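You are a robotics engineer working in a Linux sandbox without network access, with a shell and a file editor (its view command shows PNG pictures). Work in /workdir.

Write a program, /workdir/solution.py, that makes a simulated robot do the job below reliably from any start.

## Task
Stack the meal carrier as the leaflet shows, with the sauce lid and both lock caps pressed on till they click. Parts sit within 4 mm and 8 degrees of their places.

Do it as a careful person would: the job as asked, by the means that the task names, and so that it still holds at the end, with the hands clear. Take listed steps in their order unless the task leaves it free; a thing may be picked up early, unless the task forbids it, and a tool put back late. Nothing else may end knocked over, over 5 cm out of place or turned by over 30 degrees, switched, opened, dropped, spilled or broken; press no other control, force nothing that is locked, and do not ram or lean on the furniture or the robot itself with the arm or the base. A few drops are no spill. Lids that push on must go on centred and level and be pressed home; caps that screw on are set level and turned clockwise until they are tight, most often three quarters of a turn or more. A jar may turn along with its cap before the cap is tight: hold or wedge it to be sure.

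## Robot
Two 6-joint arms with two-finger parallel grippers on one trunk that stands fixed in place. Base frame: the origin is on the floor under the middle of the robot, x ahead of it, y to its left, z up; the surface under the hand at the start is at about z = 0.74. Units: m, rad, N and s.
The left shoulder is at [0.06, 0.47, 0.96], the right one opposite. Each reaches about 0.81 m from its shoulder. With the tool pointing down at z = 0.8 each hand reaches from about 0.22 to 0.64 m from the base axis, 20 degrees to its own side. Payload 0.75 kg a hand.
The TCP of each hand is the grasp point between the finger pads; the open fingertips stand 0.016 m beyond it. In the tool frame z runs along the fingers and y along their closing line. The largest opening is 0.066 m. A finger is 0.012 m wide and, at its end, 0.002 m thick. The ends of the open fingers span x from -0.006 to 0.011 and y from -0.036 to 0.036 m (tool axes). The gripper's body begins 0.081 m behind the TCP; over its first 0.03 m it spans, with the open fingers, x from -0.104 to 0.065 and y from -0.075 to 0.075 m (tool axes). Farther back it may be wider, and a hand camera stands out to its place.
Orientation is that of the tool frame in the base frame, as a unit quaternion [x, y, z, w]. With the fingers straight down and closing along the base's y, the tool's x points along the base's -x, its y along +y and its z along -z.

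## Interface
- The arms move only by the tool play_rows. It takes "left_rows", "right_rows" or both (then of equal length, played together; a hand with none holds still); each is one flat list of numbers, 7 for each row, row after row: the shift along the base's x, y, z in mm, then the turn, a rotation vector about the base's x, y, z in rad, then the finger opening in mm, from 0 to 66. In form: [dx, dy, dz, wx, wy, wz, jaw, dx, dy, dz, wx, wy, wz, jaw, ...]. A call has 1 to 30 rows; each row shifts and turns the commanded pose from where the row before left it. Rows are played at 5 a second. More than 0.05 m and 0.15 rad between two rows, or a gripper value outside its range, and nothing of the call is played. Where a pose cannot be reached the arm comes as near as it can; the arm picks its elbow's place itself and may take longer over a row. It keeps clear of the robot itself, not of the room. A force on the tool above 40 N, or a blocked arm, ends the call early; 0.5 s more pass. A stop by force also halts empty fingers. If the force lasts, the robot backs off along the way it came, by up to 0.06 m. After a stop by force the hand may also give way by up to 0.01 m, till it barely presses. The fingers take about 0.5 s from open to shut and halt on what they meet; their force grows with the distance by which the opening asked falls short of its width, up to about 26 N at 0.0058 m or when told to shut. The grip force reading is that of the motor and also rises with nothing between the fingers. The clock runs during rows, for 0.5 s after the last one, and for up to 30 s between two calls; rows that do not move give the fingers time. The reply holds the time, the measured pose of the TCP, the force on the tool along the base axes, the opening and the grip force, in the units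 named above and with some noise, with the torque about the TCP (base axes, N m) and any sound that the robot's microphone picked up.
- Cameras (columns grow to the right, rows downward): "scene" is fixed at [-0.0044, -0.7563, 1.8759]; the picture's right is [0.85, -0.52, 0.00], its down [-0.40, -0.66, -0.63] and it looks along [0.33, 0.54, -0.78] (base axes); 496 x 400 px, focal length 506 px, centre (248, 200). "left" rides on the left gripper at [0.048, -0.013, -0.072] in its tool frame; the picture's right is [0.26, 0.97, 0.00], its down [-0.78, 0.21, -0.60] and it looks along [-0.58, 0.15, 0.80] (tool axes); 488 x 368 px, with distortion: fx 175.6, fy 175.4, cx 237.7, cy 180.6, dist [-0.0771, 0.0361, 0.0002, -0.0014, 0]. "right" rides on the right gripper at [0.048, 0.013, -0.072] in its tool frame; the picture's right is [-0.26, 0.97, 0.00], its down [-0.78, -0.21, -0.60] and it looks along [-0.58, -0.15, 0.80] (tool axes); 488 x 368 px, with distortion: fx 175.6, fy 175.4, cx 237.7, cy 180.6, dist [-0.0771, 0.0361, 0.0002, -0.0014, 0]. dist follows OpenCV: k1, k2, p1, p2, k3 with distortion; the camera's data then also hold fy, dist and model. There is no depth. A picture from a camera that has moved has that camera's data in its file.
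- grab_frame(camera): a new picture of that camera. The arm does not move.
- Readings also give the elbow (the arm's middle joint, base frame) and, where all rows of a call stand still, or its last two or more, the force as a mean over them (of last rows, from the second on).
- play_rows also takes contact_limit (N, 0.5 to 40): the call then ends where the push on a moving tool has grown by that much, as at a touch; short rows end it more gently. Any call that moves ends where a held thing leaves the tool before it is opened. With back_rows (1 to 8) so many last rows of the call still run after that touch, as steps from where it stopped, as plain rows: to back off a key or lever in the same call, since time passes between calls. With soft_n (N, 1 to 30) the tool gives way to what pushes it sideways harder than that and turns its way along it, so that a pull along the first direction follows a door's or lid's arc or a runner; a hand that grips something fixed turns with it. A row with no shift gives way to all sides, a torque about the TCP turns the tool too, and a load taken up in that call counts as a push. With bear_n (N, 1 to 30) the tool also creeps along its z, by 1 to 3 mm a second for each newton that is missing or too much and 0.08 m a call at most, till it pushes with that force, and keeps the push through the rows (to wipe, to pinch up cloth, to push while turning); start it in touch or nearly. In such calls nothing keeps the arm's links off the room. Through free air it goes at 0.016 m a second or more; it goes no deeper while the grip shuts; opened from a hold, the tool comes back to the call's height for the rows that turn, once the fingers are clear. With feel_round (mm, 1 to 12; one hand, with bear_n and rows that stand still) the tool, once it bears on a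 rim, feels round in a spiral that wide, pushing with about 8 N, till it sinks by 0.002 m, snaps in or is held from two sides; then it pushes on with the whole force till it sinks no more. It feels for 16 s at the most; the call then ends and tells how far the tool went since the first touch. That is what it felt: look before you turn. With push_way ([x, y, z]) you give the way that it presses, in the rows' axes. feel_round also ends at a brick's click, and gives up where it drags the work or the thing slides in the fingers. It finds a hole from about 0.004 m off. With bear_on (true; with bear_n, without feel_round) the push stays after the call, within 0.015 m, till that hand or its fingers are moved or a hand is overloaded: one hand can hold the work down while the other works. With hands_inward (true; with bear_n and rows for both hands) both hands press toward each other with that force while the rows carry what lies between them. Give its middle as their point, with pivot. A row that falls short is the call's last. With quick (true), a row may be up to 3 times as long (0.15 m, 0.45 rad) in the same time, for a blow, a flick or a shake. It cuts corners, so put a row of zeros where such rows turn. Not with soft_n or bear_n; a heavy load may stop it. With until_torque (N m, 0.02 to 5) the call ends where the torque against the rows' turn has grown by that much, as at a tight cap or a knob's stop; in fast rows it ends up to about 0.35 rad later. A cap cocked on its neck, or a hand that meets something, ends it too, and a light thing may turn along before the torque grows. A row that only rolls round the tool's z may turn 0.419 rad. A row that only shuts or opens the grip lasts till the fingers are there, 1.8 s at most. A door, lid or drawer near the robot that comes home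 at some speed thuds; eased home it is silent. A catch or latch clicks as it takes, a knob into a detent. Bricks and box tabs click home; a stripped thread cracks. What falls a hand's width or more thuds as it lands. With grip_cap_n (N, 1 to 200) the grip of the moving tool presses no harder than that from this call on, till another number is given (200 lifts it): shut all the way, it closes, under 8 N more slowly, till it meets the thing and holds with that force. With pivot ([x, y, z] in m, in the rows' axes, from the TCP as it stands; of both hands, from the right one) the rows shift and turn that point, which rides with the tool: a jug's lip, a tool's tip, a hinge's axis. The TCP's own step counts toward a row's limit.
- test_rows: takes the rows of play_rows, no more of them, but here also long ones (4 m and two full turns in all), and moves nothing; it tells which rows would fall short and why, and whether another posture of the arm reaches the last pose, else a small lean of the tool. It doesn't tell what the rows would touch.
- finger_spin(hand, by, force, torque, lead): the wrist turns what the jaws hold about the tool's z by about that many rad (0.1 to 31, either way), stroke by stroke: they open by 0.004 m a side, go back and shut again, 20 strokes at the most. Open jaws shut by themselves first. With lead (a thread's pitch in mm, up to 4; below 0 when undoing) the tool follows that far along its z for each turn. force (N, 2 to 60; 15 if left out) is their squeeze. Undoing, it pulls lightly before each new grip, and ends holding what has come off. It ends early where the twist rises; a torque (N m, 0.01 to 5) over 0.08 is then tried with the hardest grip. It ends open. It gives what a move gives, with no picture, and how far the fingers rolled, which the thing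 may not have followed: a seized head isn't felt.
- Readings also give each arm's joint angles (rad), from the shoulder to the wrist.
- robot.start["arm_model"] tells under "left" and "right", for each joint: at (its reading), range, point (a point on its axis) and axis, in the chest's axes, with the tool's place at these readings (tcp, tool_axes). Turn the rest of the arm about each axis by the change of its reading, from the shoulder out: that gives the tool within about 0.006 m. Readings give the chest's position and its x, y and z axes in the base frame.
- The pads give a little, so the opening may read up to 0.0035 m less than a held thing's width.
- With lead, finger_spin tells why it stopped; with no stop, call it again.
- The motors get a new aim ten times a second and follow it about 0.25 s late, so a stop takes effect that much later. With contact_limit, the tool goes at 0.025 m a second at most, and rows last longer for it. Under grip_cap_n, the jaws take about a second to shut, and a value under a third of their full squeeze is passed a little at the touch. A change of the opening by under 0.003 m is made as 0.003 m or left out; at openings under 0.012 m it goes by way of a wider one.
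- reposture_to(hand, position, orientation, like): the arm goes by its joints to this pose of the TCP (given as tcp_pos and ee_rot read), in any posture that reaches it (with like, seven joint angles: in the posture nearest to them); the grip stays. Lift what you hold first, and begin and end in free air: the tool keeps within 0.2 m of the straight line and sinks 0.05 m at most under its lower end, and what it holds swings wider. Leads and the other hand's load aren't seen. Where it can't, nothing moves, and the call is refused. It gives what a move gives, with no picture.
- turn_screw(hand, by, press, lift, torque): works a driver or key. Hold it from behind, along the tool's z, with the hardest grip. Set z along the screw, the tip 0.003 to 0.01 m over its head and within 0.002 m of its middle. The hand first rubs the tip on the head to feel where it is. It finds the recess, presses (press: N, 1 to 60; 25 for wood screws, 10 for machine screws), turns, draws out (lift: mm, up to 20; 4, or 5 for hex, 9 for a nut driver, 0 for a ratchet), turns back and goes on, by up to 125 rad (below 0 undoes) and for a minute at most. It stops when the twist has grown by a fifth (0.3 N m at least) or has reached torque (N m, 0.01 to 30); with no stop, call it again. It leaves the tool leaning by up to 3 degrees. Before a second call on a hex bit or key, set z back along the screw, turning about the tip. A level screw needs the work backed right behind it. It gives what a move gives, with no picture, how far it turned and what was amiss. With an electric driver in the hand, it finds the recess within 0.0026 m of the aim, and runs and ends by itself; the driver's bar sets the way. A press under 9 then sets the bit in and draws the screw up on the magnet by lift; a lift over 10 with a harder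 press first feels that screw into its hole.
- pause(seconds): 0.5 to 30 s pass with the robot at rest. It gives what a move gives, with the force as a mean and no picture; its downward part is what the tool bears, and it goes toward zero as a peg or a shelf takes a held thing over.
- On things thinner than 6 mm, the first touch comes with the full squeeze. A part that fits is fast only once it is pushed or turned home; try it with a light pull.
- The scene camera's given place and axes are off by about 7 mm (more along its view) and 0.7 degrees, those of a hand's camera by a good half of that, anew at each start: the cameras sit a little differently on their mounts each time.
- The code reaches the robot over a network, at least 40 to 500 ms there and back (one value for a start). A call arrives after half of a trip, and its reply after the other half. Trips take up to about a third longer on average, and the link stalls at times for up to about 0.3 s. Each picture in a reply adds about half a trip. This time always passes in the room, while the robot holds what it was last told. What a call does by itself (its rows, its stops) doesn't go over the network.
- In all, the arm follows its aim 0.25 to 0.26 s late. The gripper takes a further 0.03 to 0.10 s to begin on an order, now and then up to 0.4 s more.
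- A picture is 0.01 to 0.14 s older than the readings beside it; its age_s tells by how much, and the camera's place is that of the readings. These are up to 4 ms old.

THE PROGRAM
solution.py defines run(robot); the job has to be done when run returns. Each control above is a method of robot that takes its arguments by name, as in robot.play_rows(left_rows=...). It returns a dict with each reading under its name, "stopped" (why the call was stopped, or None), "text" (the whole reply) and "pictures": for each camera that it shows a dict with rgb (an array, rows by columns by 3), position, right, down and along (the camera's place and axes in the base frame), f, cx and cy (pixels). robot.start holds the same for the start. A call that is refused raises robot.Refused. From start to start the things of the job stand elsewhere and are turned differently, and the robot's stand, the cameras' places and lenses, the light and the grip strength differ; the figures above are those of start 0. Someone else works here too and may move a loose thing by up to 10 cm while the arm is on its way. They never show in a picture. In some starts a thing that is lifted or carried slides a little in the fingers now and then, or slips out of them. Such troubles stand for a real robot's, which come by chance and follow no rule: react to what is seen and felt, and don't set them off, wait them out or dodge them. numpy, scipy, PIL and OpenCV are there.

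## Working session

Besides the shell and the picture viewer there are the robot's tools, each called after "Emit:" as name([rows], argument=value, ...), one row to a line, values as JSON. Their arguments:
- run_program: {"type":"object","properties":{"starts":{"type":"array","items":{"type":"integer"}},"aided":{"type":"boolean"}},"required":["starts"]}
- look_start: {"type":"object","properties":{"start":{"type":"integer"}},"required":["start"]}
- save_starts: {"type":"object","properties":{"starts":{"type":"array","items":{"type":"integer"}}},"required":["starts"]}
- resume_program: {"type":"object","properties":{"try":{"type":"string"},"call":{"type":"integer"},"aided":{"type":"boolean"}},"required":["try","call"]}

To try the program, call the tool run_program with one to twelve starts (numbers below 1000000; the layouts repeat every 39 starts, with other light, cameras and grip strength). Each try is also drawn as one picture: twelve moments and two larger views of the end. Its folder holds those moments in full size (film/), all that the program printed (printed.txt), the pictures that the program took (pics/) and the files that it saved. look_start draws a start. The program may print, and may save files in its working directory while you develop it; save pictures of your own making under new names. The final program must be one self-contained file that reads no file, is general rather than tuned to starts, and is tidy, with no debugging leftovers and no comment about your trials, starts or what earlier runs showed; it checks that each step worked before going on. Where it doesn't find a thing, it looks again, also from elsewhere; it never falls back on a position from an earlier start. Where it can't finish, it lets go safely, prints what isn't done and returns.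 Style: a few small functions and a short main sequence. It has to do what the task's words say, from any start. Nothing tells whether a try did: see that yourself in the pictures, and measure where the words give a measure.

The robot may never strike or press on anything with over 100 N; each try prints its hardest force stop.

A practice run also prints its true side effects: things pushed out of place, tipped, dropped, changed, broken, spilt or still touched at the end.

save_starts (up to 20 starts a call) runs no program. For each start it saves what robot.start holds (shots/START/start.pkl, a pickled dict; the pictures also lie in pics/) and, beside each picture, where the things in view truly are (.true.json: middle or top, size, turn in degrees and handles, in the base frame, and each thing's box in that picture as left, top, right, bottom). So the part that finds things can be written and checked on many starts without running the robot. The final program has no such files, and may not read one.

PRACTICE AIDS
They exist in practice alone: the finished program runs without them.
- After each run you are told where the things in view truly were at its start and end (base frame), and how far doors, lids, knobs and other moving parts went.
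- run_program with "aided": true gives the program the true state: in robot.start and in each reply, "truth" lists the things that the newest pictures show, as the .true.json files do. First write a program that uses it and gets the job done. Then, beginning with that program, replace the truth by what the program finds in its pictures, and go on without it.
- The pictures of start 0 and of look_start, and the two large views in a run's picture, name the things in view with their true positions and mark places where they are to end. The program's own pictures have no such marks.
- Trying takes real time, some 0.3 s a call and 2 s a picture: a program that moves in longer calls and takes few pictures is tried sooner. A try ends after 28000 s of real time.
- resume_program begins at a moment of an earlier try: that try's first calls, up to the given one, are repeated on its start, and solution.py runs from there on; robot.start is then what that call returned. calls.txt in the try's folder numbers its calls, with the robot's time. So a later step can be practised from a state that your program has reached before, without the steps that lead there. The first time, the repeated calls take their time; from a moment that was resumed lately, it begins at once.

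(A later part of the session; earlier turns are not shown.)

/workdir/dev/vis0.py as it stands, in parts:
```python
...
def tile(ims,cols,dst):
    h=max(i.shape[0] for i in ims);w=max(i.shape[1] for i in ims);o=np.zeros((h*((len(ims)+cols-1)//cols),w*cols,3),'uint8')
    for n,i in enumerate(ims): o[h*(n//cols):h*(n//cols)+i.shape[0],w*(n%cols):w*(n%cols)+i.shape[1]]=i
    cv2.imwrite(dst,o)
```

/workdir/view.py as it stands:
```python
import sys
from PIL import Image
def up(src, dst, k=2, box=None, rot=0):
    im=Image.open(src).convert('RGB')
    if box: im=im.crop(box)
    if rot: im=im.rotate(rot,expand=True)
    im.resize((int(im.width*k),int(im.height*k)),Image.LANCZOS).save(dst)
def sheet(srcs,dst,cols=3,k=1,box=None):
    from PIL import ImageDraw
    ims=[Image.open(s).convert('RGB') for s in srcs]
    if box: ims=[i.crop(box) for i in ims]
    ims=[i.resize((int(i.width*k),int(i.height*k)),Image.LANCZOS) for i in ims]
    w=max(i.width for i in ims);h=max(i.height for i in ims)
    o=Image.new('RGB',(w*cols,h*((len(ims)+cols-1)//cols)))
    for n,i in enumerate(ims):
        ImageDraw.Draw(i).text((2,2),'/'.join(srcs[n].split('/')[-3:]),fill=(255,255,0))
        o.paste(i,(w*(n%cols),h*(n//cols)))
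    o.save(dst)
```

```bash
cd /workdir; python -c "
from view import *
up('start0/pics/000_scene.png','v/a.png',2.5)
import glob
f=sorted(glob.glob('runs/006_start0/pics/*.png'))
print(len(f),f[:3])
sheet(f[3:36:3],'v/b.png',4,1)
"; ls runs/006_start0 runs/018_start0; cat shots/0/pics/000_scene.true.json | head -c 5000
```

```text
46 ['runs/006_start0/pics/000_left.png', 'runs/006_start0/pics/000_right.png', 'runs/006_start0/pics/000_scene.png']
runs/006_start0:
calls.txt
film
film.png
fit.pkl
log.pkl
pics
printed.txt
solution.py

runs/018_start0:
calls.txt
film
film.png
log.pkl
pics
printed.txt
solution.py
{"time_s": 0.0, "things": [{"name": "carrier frame", "centre": [0.535, 0.021, 0.839], "size": [0.166, 0.122, 0.198], "yaw": 15.0, "tilt": 0, "foot_top_z": [0.74, 0.938], "box": [242, 128, 286, 209]}, {"name": "blue carrier pot", "centre": [0.328, 0.234, 0.767], "size": [0.167, 0.115, 0.055], "yaw": -77.0, "tilt": 0, "foot_top_z": [0.74, 0.795], "box": [147, 145, 168, 186]}, {"name": "yellow carrier pot", "centre": [0.535, 0.222, 0.767], "size": [0.167, 0.115, 0.055], "yaw": -124.0, "tilt": 0, "foot_top_z": [0.74, 0.795], "box": [211, 127, 248, 162]}, {"name": "red carrier pot", "centre": [0.518, 0.421, 0.767], "size": [0.167, 0.115, 0.055], "yaw": 176.0, "tilt": 0, "foot_top_z": [0.74, 0.795], "box": [202, 92, 218, 121]}, {"name": "carrier lid", "centre": [0.312, -0.123, 0.748], "size": [0.117, 0.117, 0.016], "yaw": -87.0, "tilt": 0, "foot_top_z": [0.74, 0.756], "box": [208, 239, 244, 277]}, {"name": "carrier lid", "centre": [0.579, -0.147, 0.748], "size": [0.117, 0.117, 0.016], "yaw": 0.0, "tilt": 0, "foot_top_z": [0.74, 0.756], "box": [290, 205, 332, 239]}, {"name": "carrier lid", "centre": [0.325, -0.267, 0.748], "size": [0.117, 0.117, 0.016], "yaw": 4.0, "tilt":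 0, "foot_top_z": [0.74, 0.756], "box": [232, 276, 279, 319]}, {"name": "pot divider", "centre": [0.604, -0.316, 0.766], "size": [0.107, 0.003, 0.034], "yaw": -60.0, "tilt": 0, "foot_top_z": [0.749, 0.783], "box": [337, 248, 378, 272]}, {"name": "sauce tub", "centre": [0.318, -0.412, 0.754], "size": [0.04, 0.04, 0.028], "yaw": 57.0, "tilt": 0, "foot_top_z": [0.74, 0.768], "box": [277, 337, 295, 358]}, {"name": "carrier handle", "centre": [0.364, 0.036, 0.762], "size": [0.166, 0.024, 0.044], "yaw": -65.0, "tilt": 0, "foot_top_z": [0.74, 0.784], "box": [194, 196, 235, 226]}, {"name": "sauce lid", "centre": [0.539, -0.292, 0.754], "size": [0.047, 0.047, 0.01], "yaw": 122.0, "tilt": 0, "foot_top_z": [0.749, 0.759], "box": [322, 258, 340, 275]}, {"name": "lock cap", "centre": [0.481, -0.113, 0.75], "size": [0.02, 0.02, 0.021], "yaw": -116.0, "tilt": 0, "foot_top_z": [0.74, 0.761], "box": [270, 224, 278, 234]}, {"name": "lock cap", "centre": [0.396, -0.422, 0.75], "size": [0.02, 0.02, 0.021], "yaw": 42.0, "tilt": 0, "foot_top_z": [0.74, 0.761], "box": [311, 330, 320, 341]}, {"name": "meal carrier leaflet", "centre": [0.764, 0.06, 0.873], "size": [0.42, 0.193, 0.265], "yaw": -87.0, "tilt": 0, "foot_top_z": [0.74, 1.005], "box": [256, 42, 401, 211]}]}
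```

View /workdir/v/a.png

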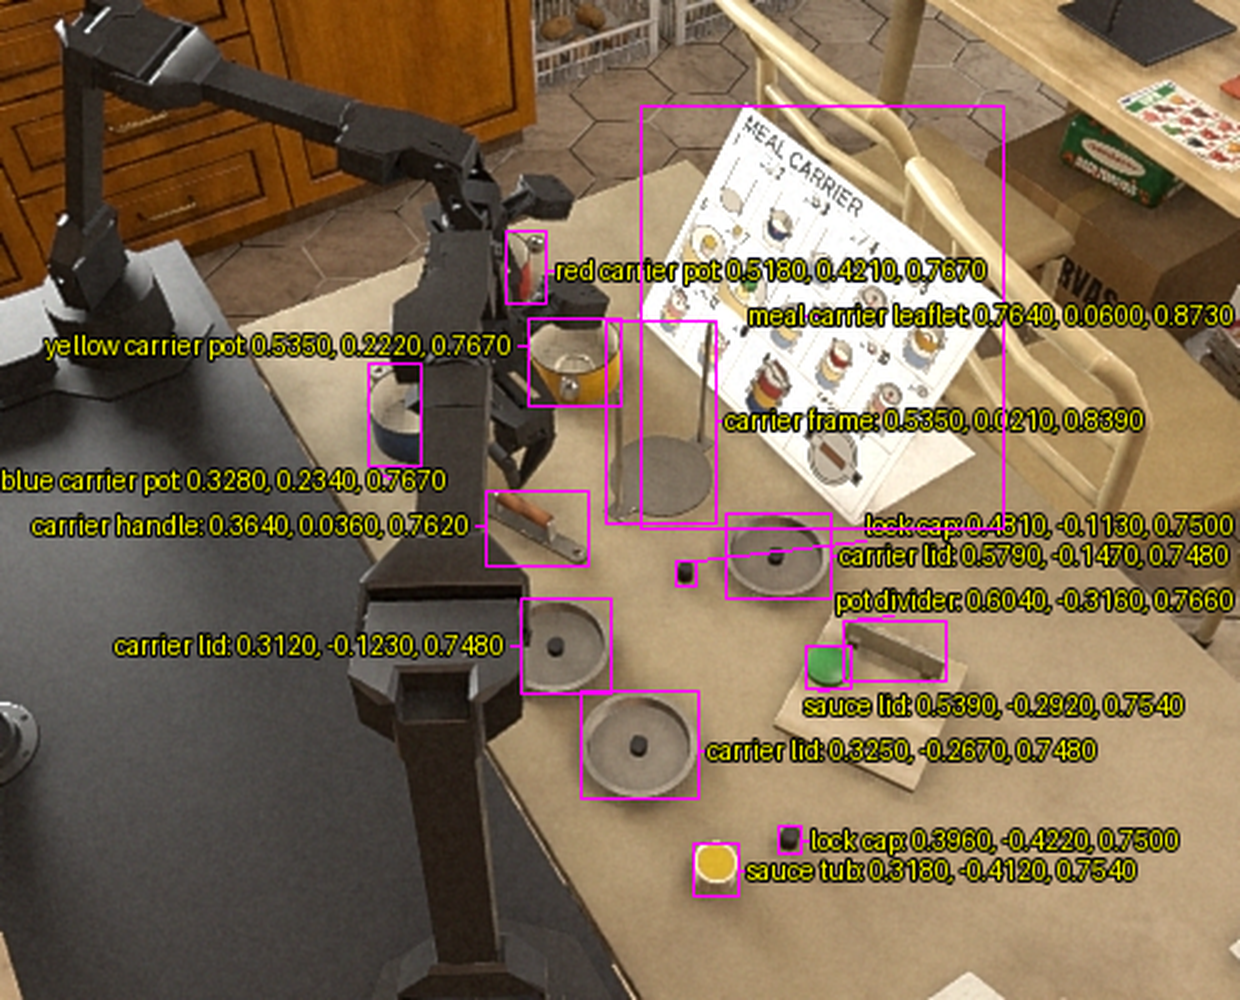

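View /workdir/v/b.png

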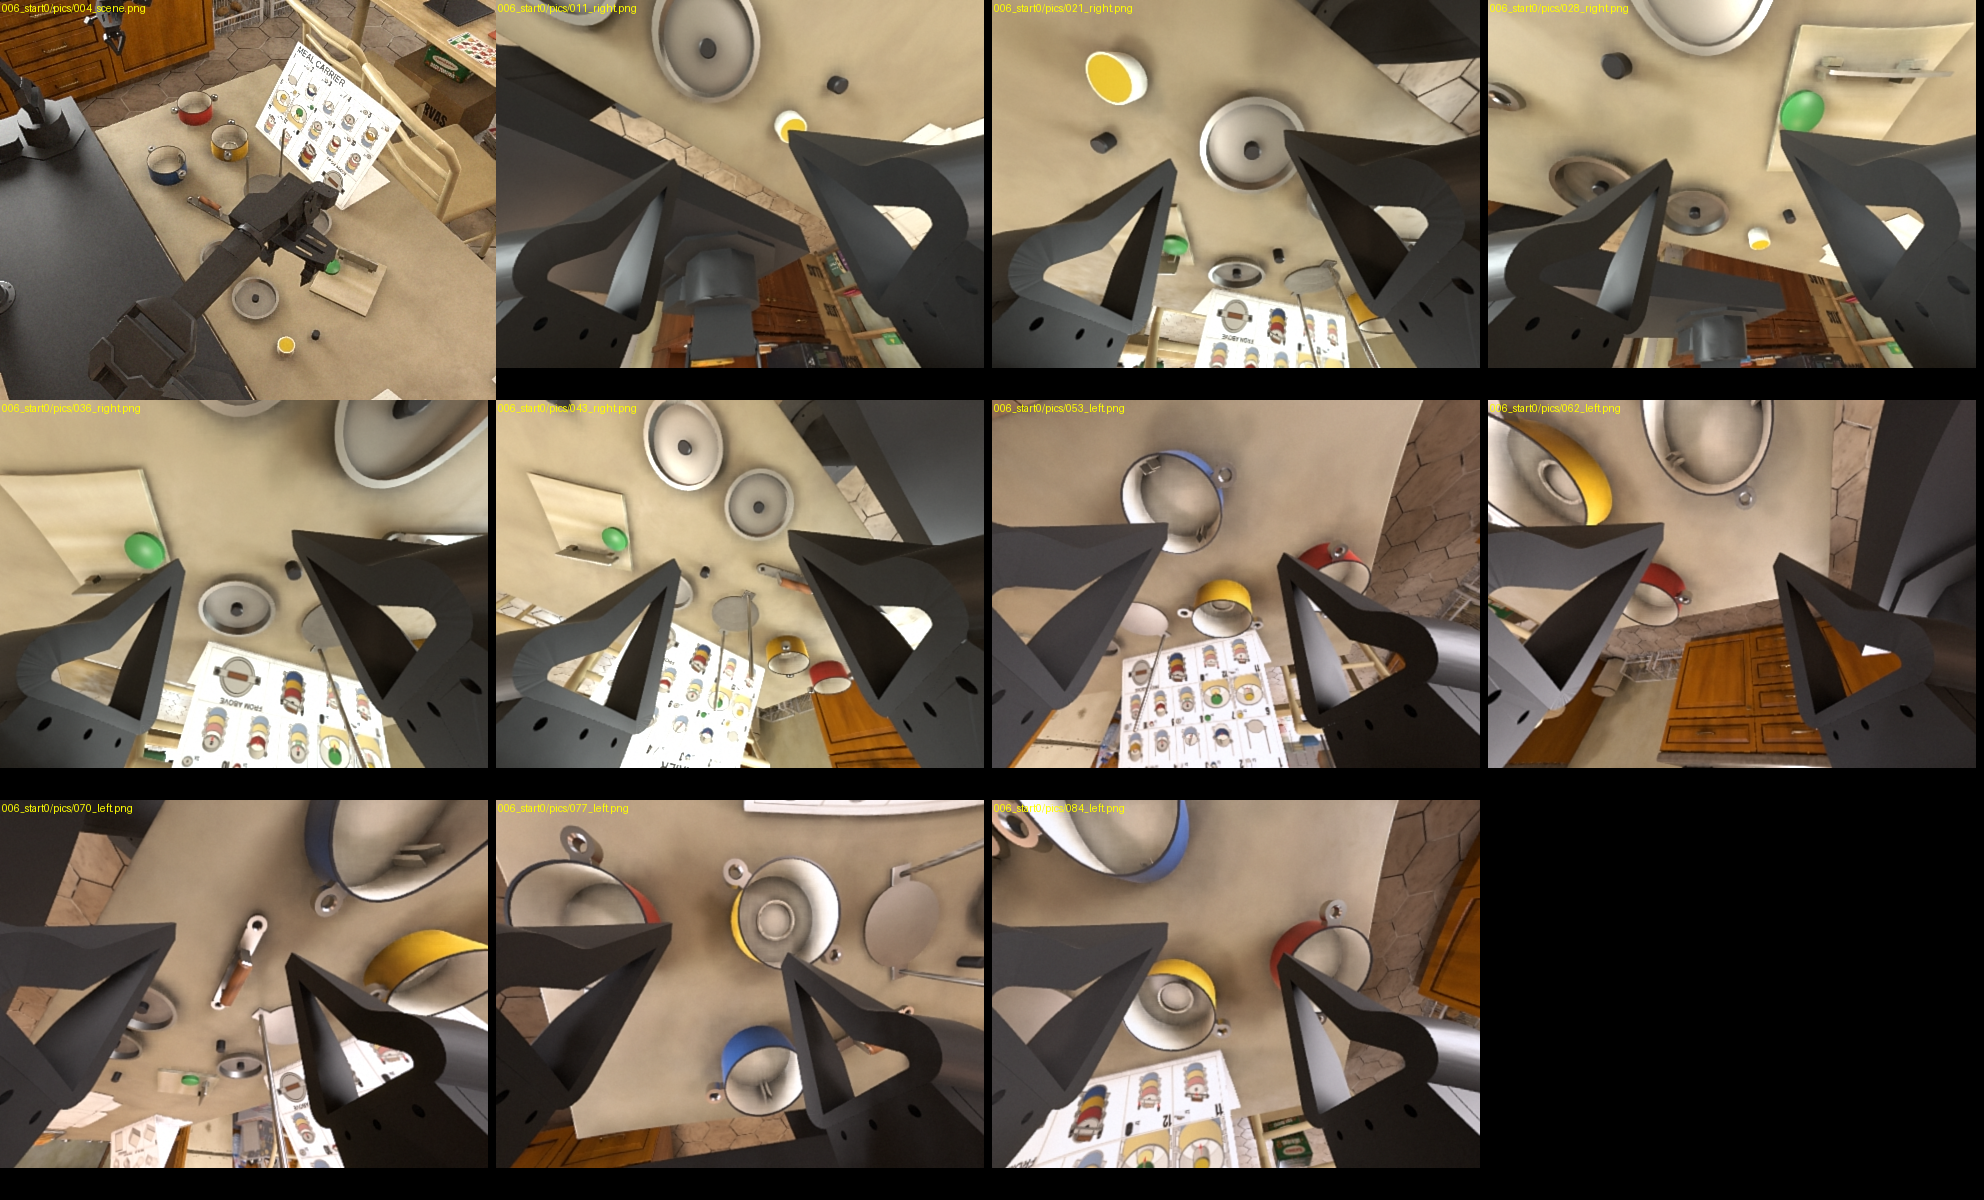

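```bash
cd /workdir; python -c "
import pickle,numpy as np
from view import *
for i in range(0,40,3):
    d=pickle.load(open(f'shots/{i}/start.pkl','rb'));p=d['pictures']['scene'];l=d['pictures']['left']
    print(i,np.round(p['position'],2),np.round(p['along'],2),p['f'],p['rgb'].shape,p.get('dist'),l['f'],l['cx'],l['cy'],l['rgb'].shape)
sheet([f'shots/{i}/pics/000_scene.png' for i in range(1,25,2)],'v/a.png',4,1)
"
```

```text
0 [-0.   -0.76  1.88] [ 0.33  0.54 -0.78] 505.7 (400, 496, 3) None 175.6 237.7 180.6 (368, 488, 3)
3 [ 0.13 -0.69  1.48] [ 0.4   0.65 -0.65] 489.6 (400, 496, 3) None 175.6 237.7 180.6 (368, 488, 3)
6 [-0.28  0.71  1.78] [ 0.46 -0.55 -0.7 ] 549.5 (400, 496, 3) None 175.6 237.7 180.6 (368, 488, 3)
9 [0.14 0.85 1.4 ] [ 0.3  -0.74 -0.6 ] 475.8 (400, 496, 3) None 175.6 237.7 180.6 (368, 488, 3)
12 [0.29 0.75 1.54] [ 0.15 -0.63 -0.76] 438.4 (400, 496, 3) None 175.6 237.7 180.6 (368, 488, 3)
15 [-0.04 -1.09  1.63] [ 0.37  0.71 -0.6 ] 549.5 (400, 496, 3) None 175.6 237.7 180.6 (368, 488, 3)
18 [ 0.05 -0.72  1.5 ] [ 0.3   0.64 -0.71] 411.9 (400, 496, 3) None 175.6 237.7 180.6 (368, 488, 3)
21 [ 0.16 -0.72  1.64] [ 0.21  0.55 -0.81] 423.9 (400, 496, 3) None 175.6 237.7 180.6 (368, 488, 3)
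24 [ 0.05 -0.76  1.97] [ 0.28  0.55 -0.79] 529.1 (400, 496, 3) None 175.6 237.7 180.6 (368, 488, 3)
27 [ 0.14 -0.82  1.43] [ 0.35  0.7  -0.62] 492.2 (400, 496, 3) None 175.6 237.7 180.6 (368, 488, 3)
30 [0.32 0.79 1.43] [ 0.08 -0.75 -0.66] 437.7 (400, 496, 3) None 175.6 237.7 180.6 (368, 488, 3)
33 [-0.16 -1.04  2.04] [ 0.32  0.63 -0.71] 549.5 (400, 496, 3) None 175.6 237.7 180.6 (368, 488, 3)
36 [-0.09 -0.85  1.84] [ 0.37  0.58 -0.72] 549.5 (400, 496, 3) None 175.6 237.7 180.6 (368, 488, 3)
39 [ 0.26 -0.66  1.56] [ 0.23  0.61 -0.76] 358.6 (400, 496, 3) None 175.6 237.7 180.6 (368, 488, 3)
```

View /workdir/v/a.png

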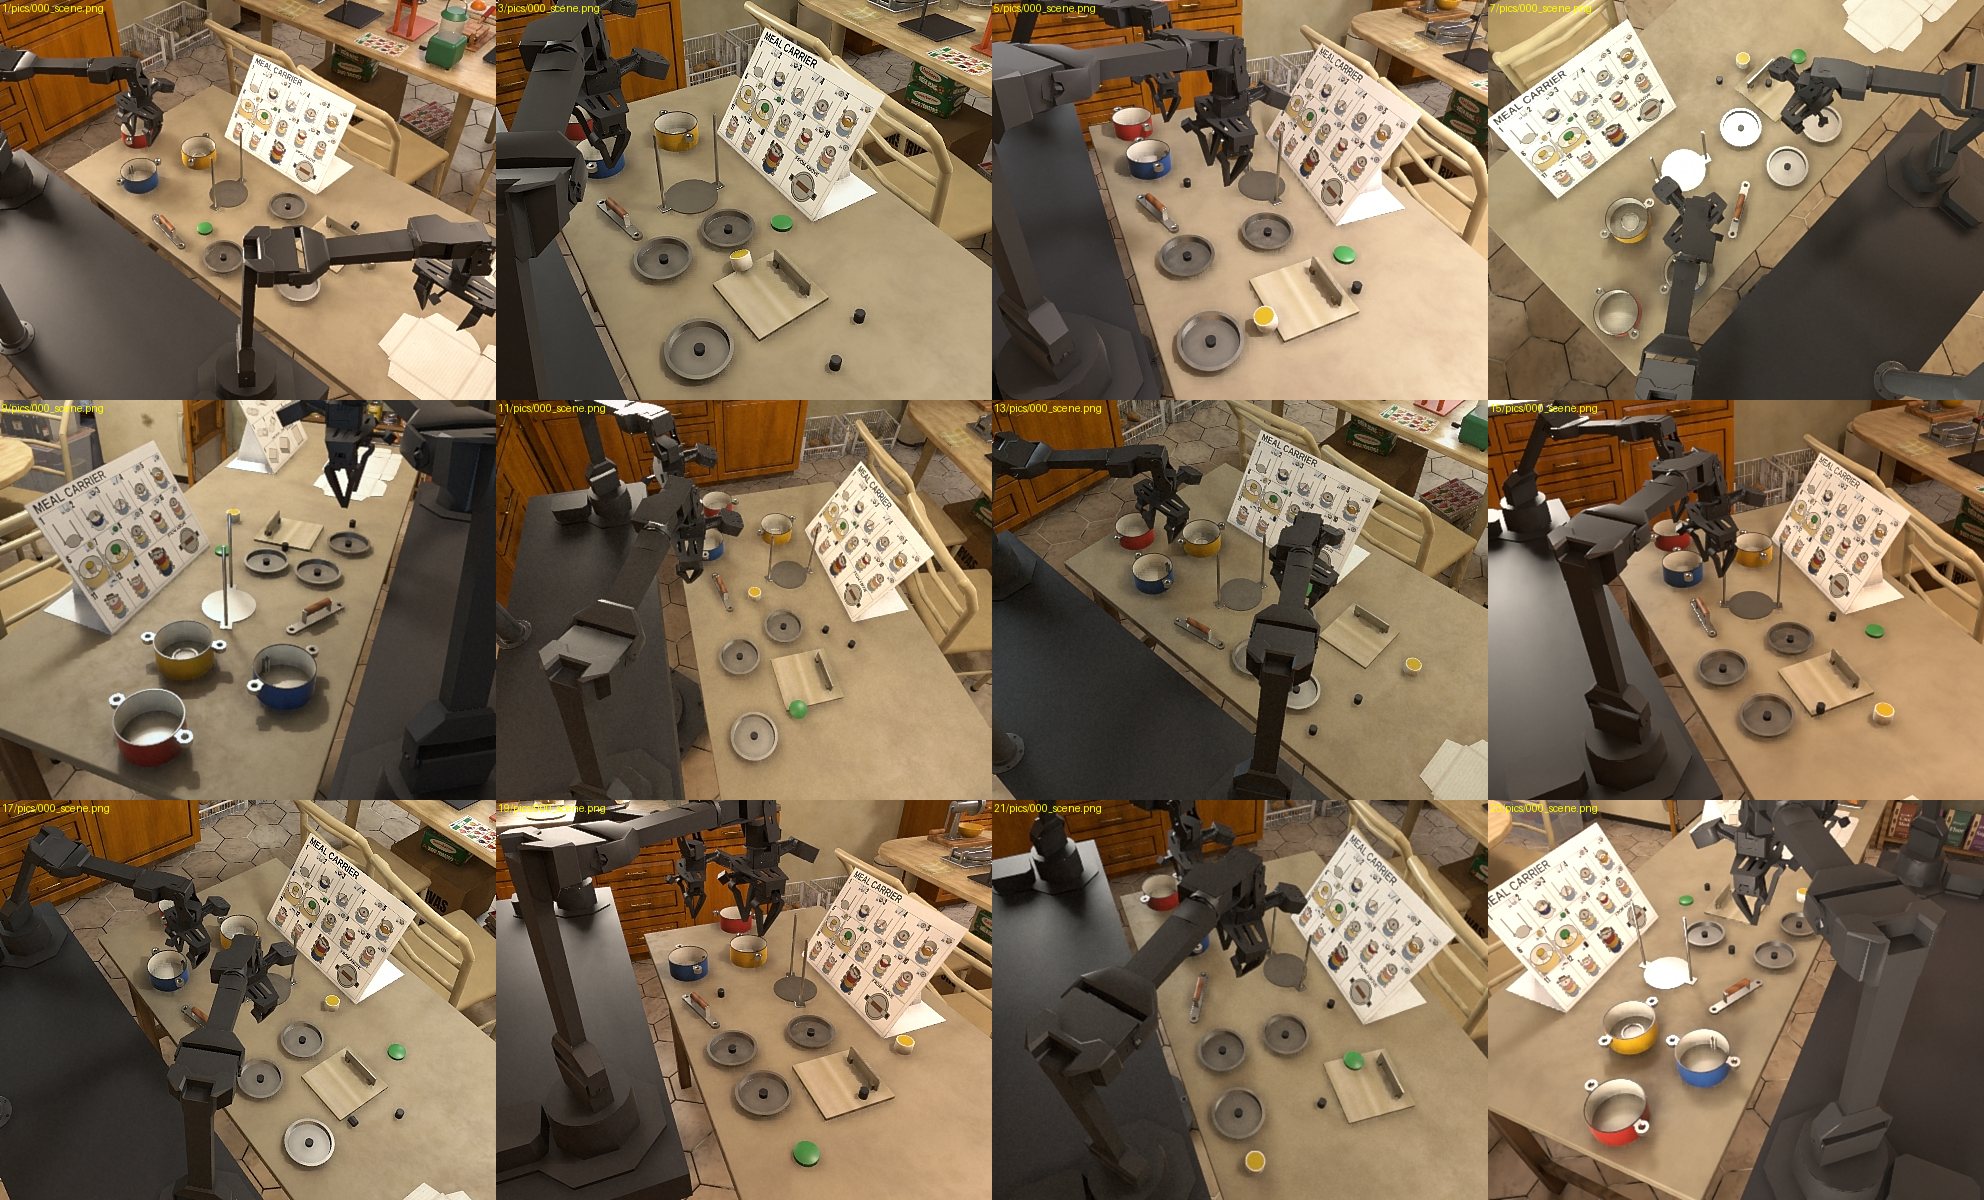

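```bash
cd /workdir; python -c "
from view import *
import glob
for n,r in (('a','005'),('b','011')):
    f=[x for x in sorted(glob.glob(f'runs/{r}_start0/pics/*.png')) if '000_' not in x and 'scene' not in x]
    print(len(f))
    sheet(f[:16],f'v/{n}.png',4,1)
"
```

```text
11
18
```

View /workdir/v/a.png

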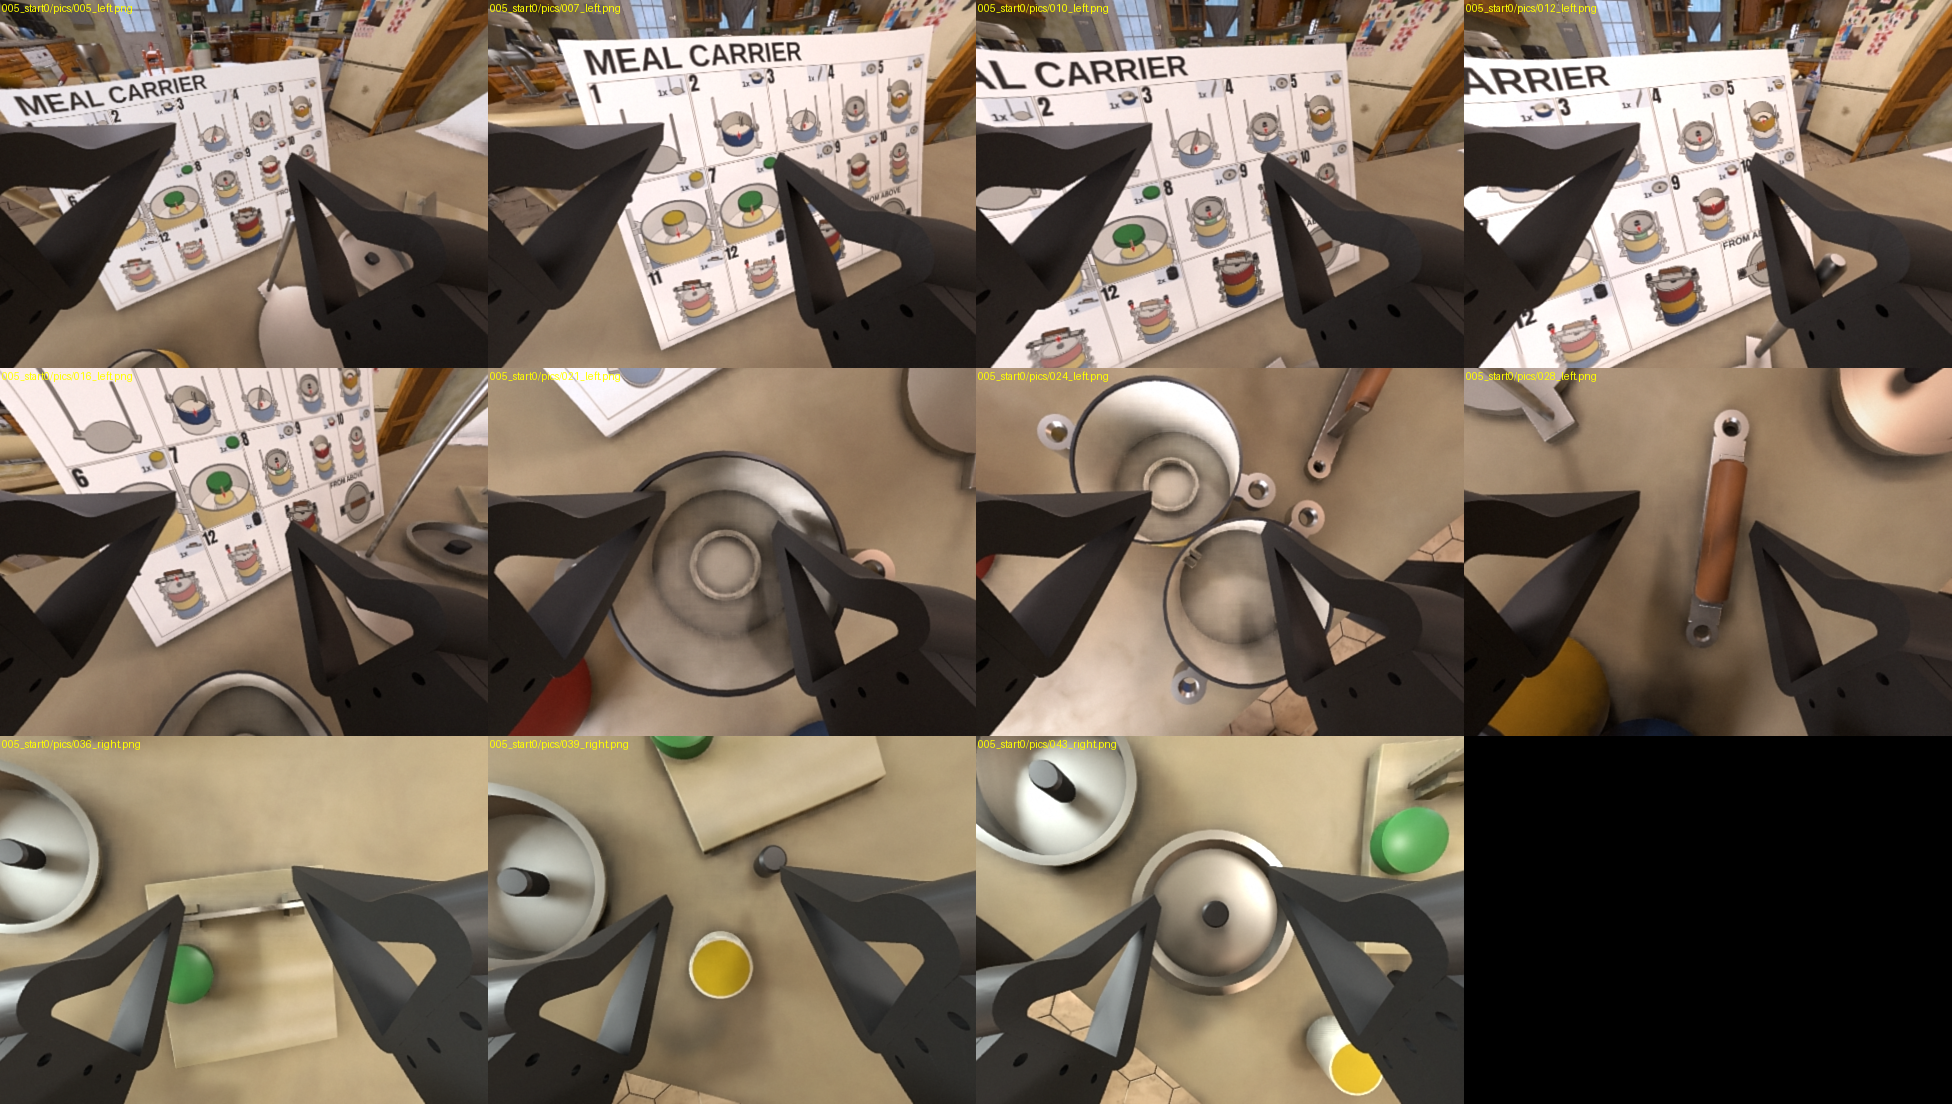

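View /workdir/v/b.png

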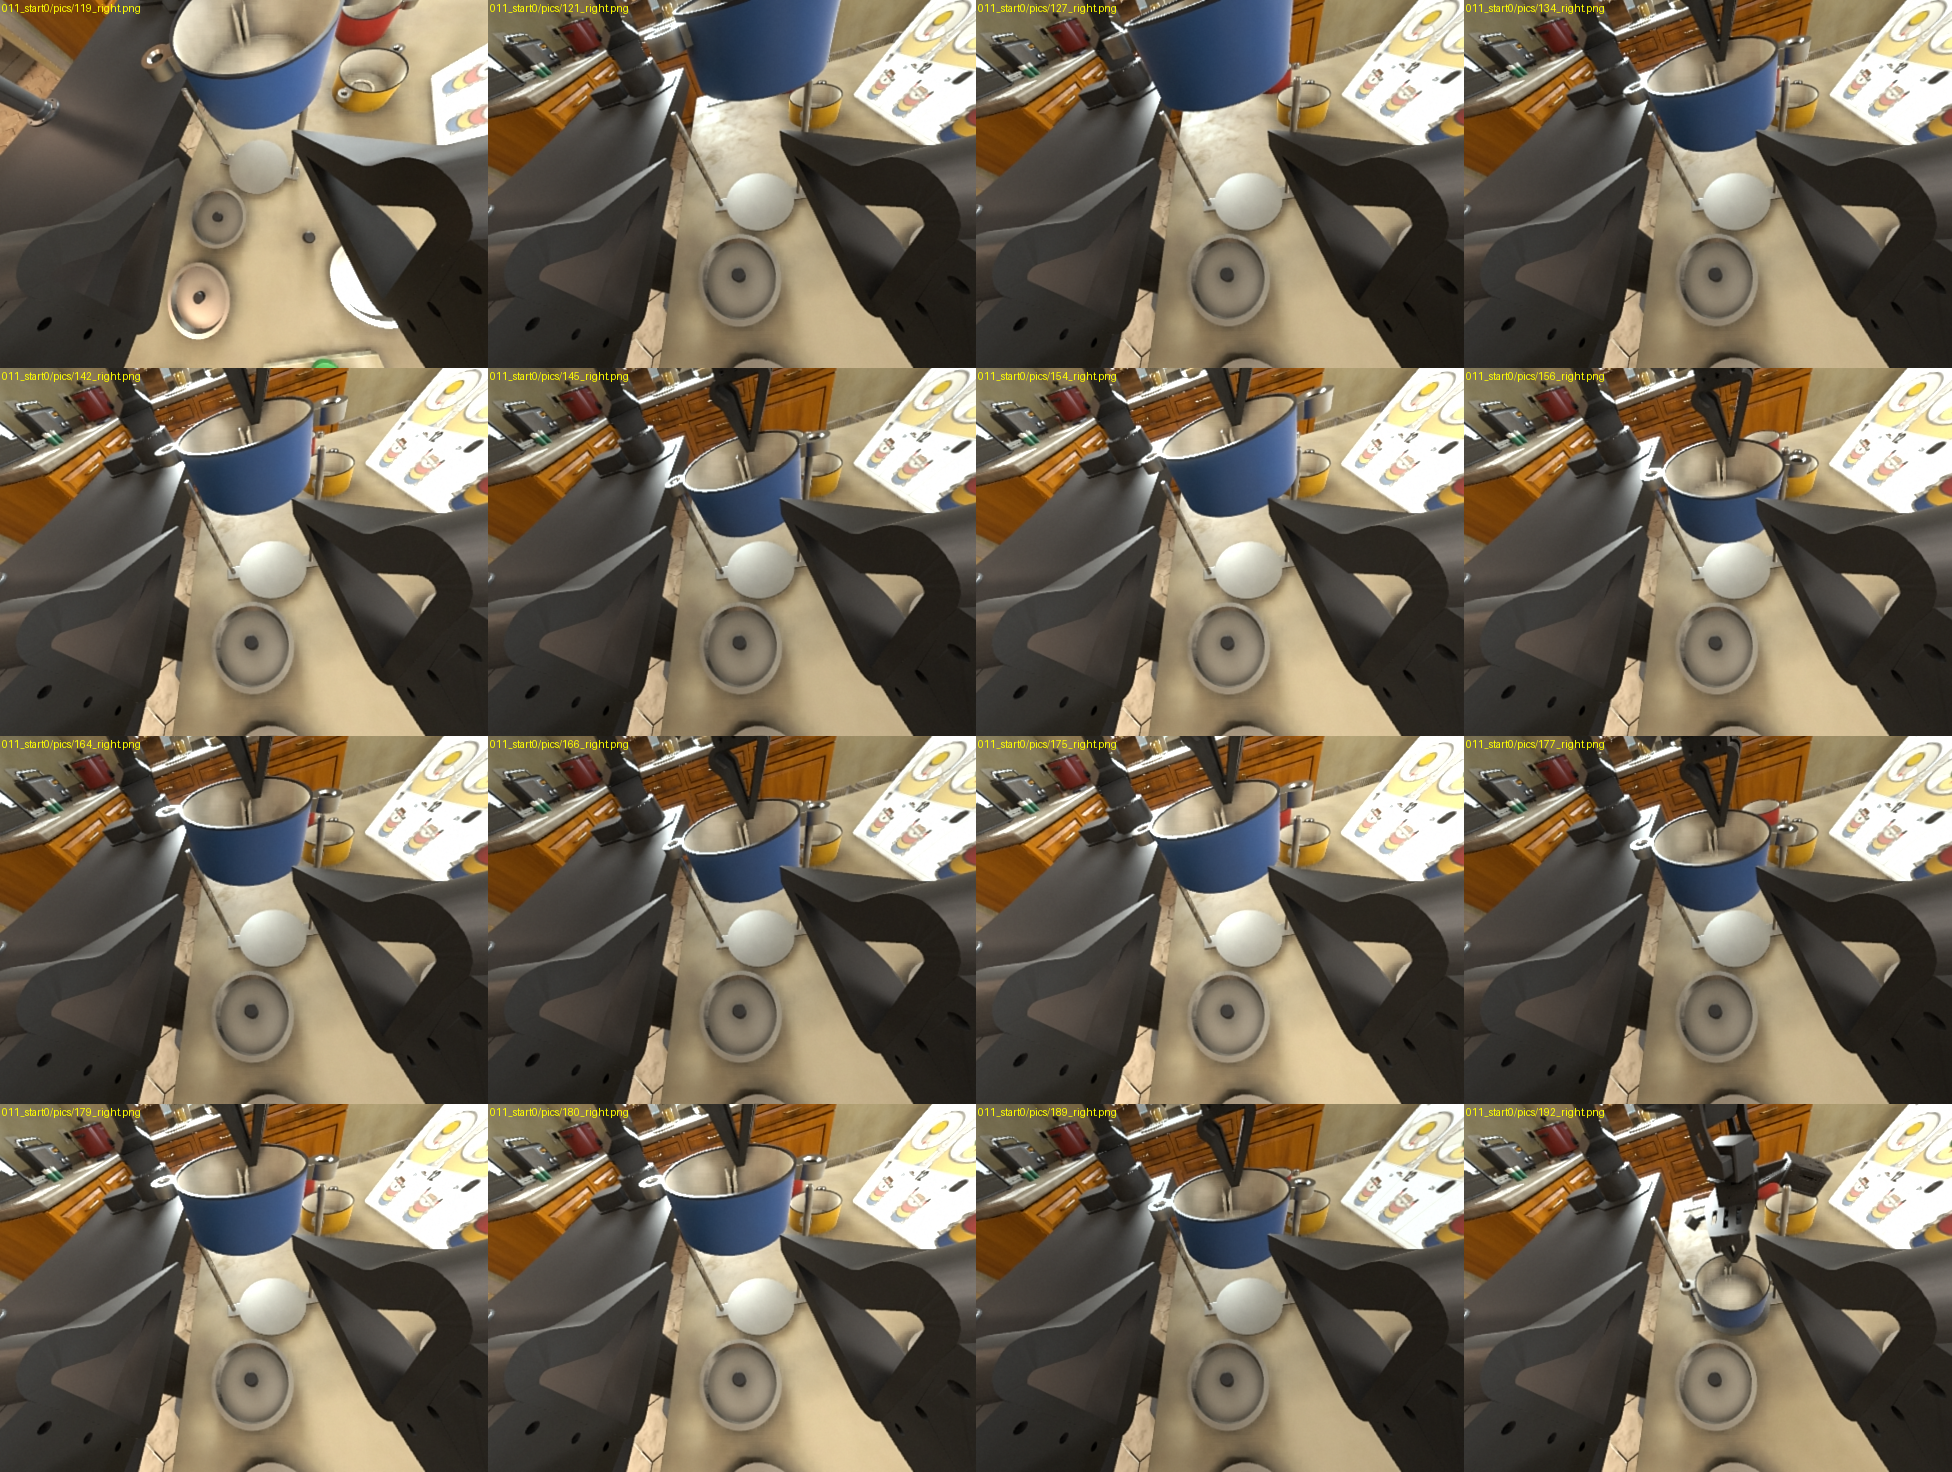

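```bash
cd /workdir; cat > dev/f1.py <<'E'
from vis0 import *
import glob
A={}
for run in sorted(glob.glob('runs/0*_start*')):
    try: L=pickle.load(open(run+'/log.pkl','rb'))
    except Exception as e: continue
    last={}
    for e in L:
        if e[0]=='rows':
            d=[x for x in e if isinstance(x,dict)][0]
            for s in('left','right'):
                if s+'_grip_width' in d: last[s]=d[s+'_grip_width']
        if e[0]=='pic':
            for k,p in e[2]['pictures'].items():
                if k in last: A.setdefault((k,round(last[k]*1000/2)*2,run[-2:]),[]).append(p['rgb'])
for k in sorted(A): print(k,len(A[k]))
pickle.dump(A,open('v/fing.pkl','wb'))
E
python dev/f1.py
```

```text
('left', 2, 't0') 2
('left', 16, 't0') 2
('left', 20, 't0') 57
('left', 30, 't0') 1
('left', 40, 't0') 23
('left', 64, 't0') 1
('left', 66, '39') 21
('left', 66, 't0') 42
('right', 0, '39') 2
('right', 0, 't0') 6
('right', 2, 't0') 7
('right', 8, 't0') 2
('right', 18, 't0') 21
('right', 30, 't0') 1
('right', 38, 't0') 3
('right', 40, 't0') 30
('right', 44, 't0') 3
('right', 52, 't0') 2
('right', 60, 't0') 2
('right', 66, '39') 19
('right', 66, 't0') 51
```

```bash
cd /workdir; cat > dev/f2.py <<'E'
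from vis0 import *
A=pickle.load(open('v/fing.pkl','rb'))
ims=[]
for k in (('right',66,'t0'),('right',18,'t0'),('right',40,'t0'),('left',20,'t0')):
    m=np.array(A[k]).astype('f');m=np.sqrt(m/255).mean(0)*255
    im=cv2.resize(m.astype('uint8')[100:,:,::-1],None,fx=2,fy=2,interpolation=cv2.INTER_CUBIC)
    for x in range(0,488,50): cv2.line(im,(2*x,0),(2*x,10),(0,255,0));cv2.putText(im,str(x),(2*x,22),0,.4,(0,255,0))
    for y in range(100,368,50): cv2.line(im,(0,2*(y-100)),(10,2*(y-100)),(0,255,0));cv2.putText(im,str(y),(12,2*(y-100)+4),0,.4,(0,255,0))
    ims.append(im)
tile(ims,2,'v/a.png')
E
python dev/f2.py; python -c "
from view import *
import glob
f=[x for x in sorted(glob.glob('runs/009_start0/pics/*.png')) if '000_' not in x and 'scene' not in x]+[x for x in sorted(glob.glob('runs/010_start0/pics/*.png')) if '000_' not in x and 'scene' not in x]
print(len(f))
sheet(f[:20],'v/b.png',4,1)"
```

```text
24
```

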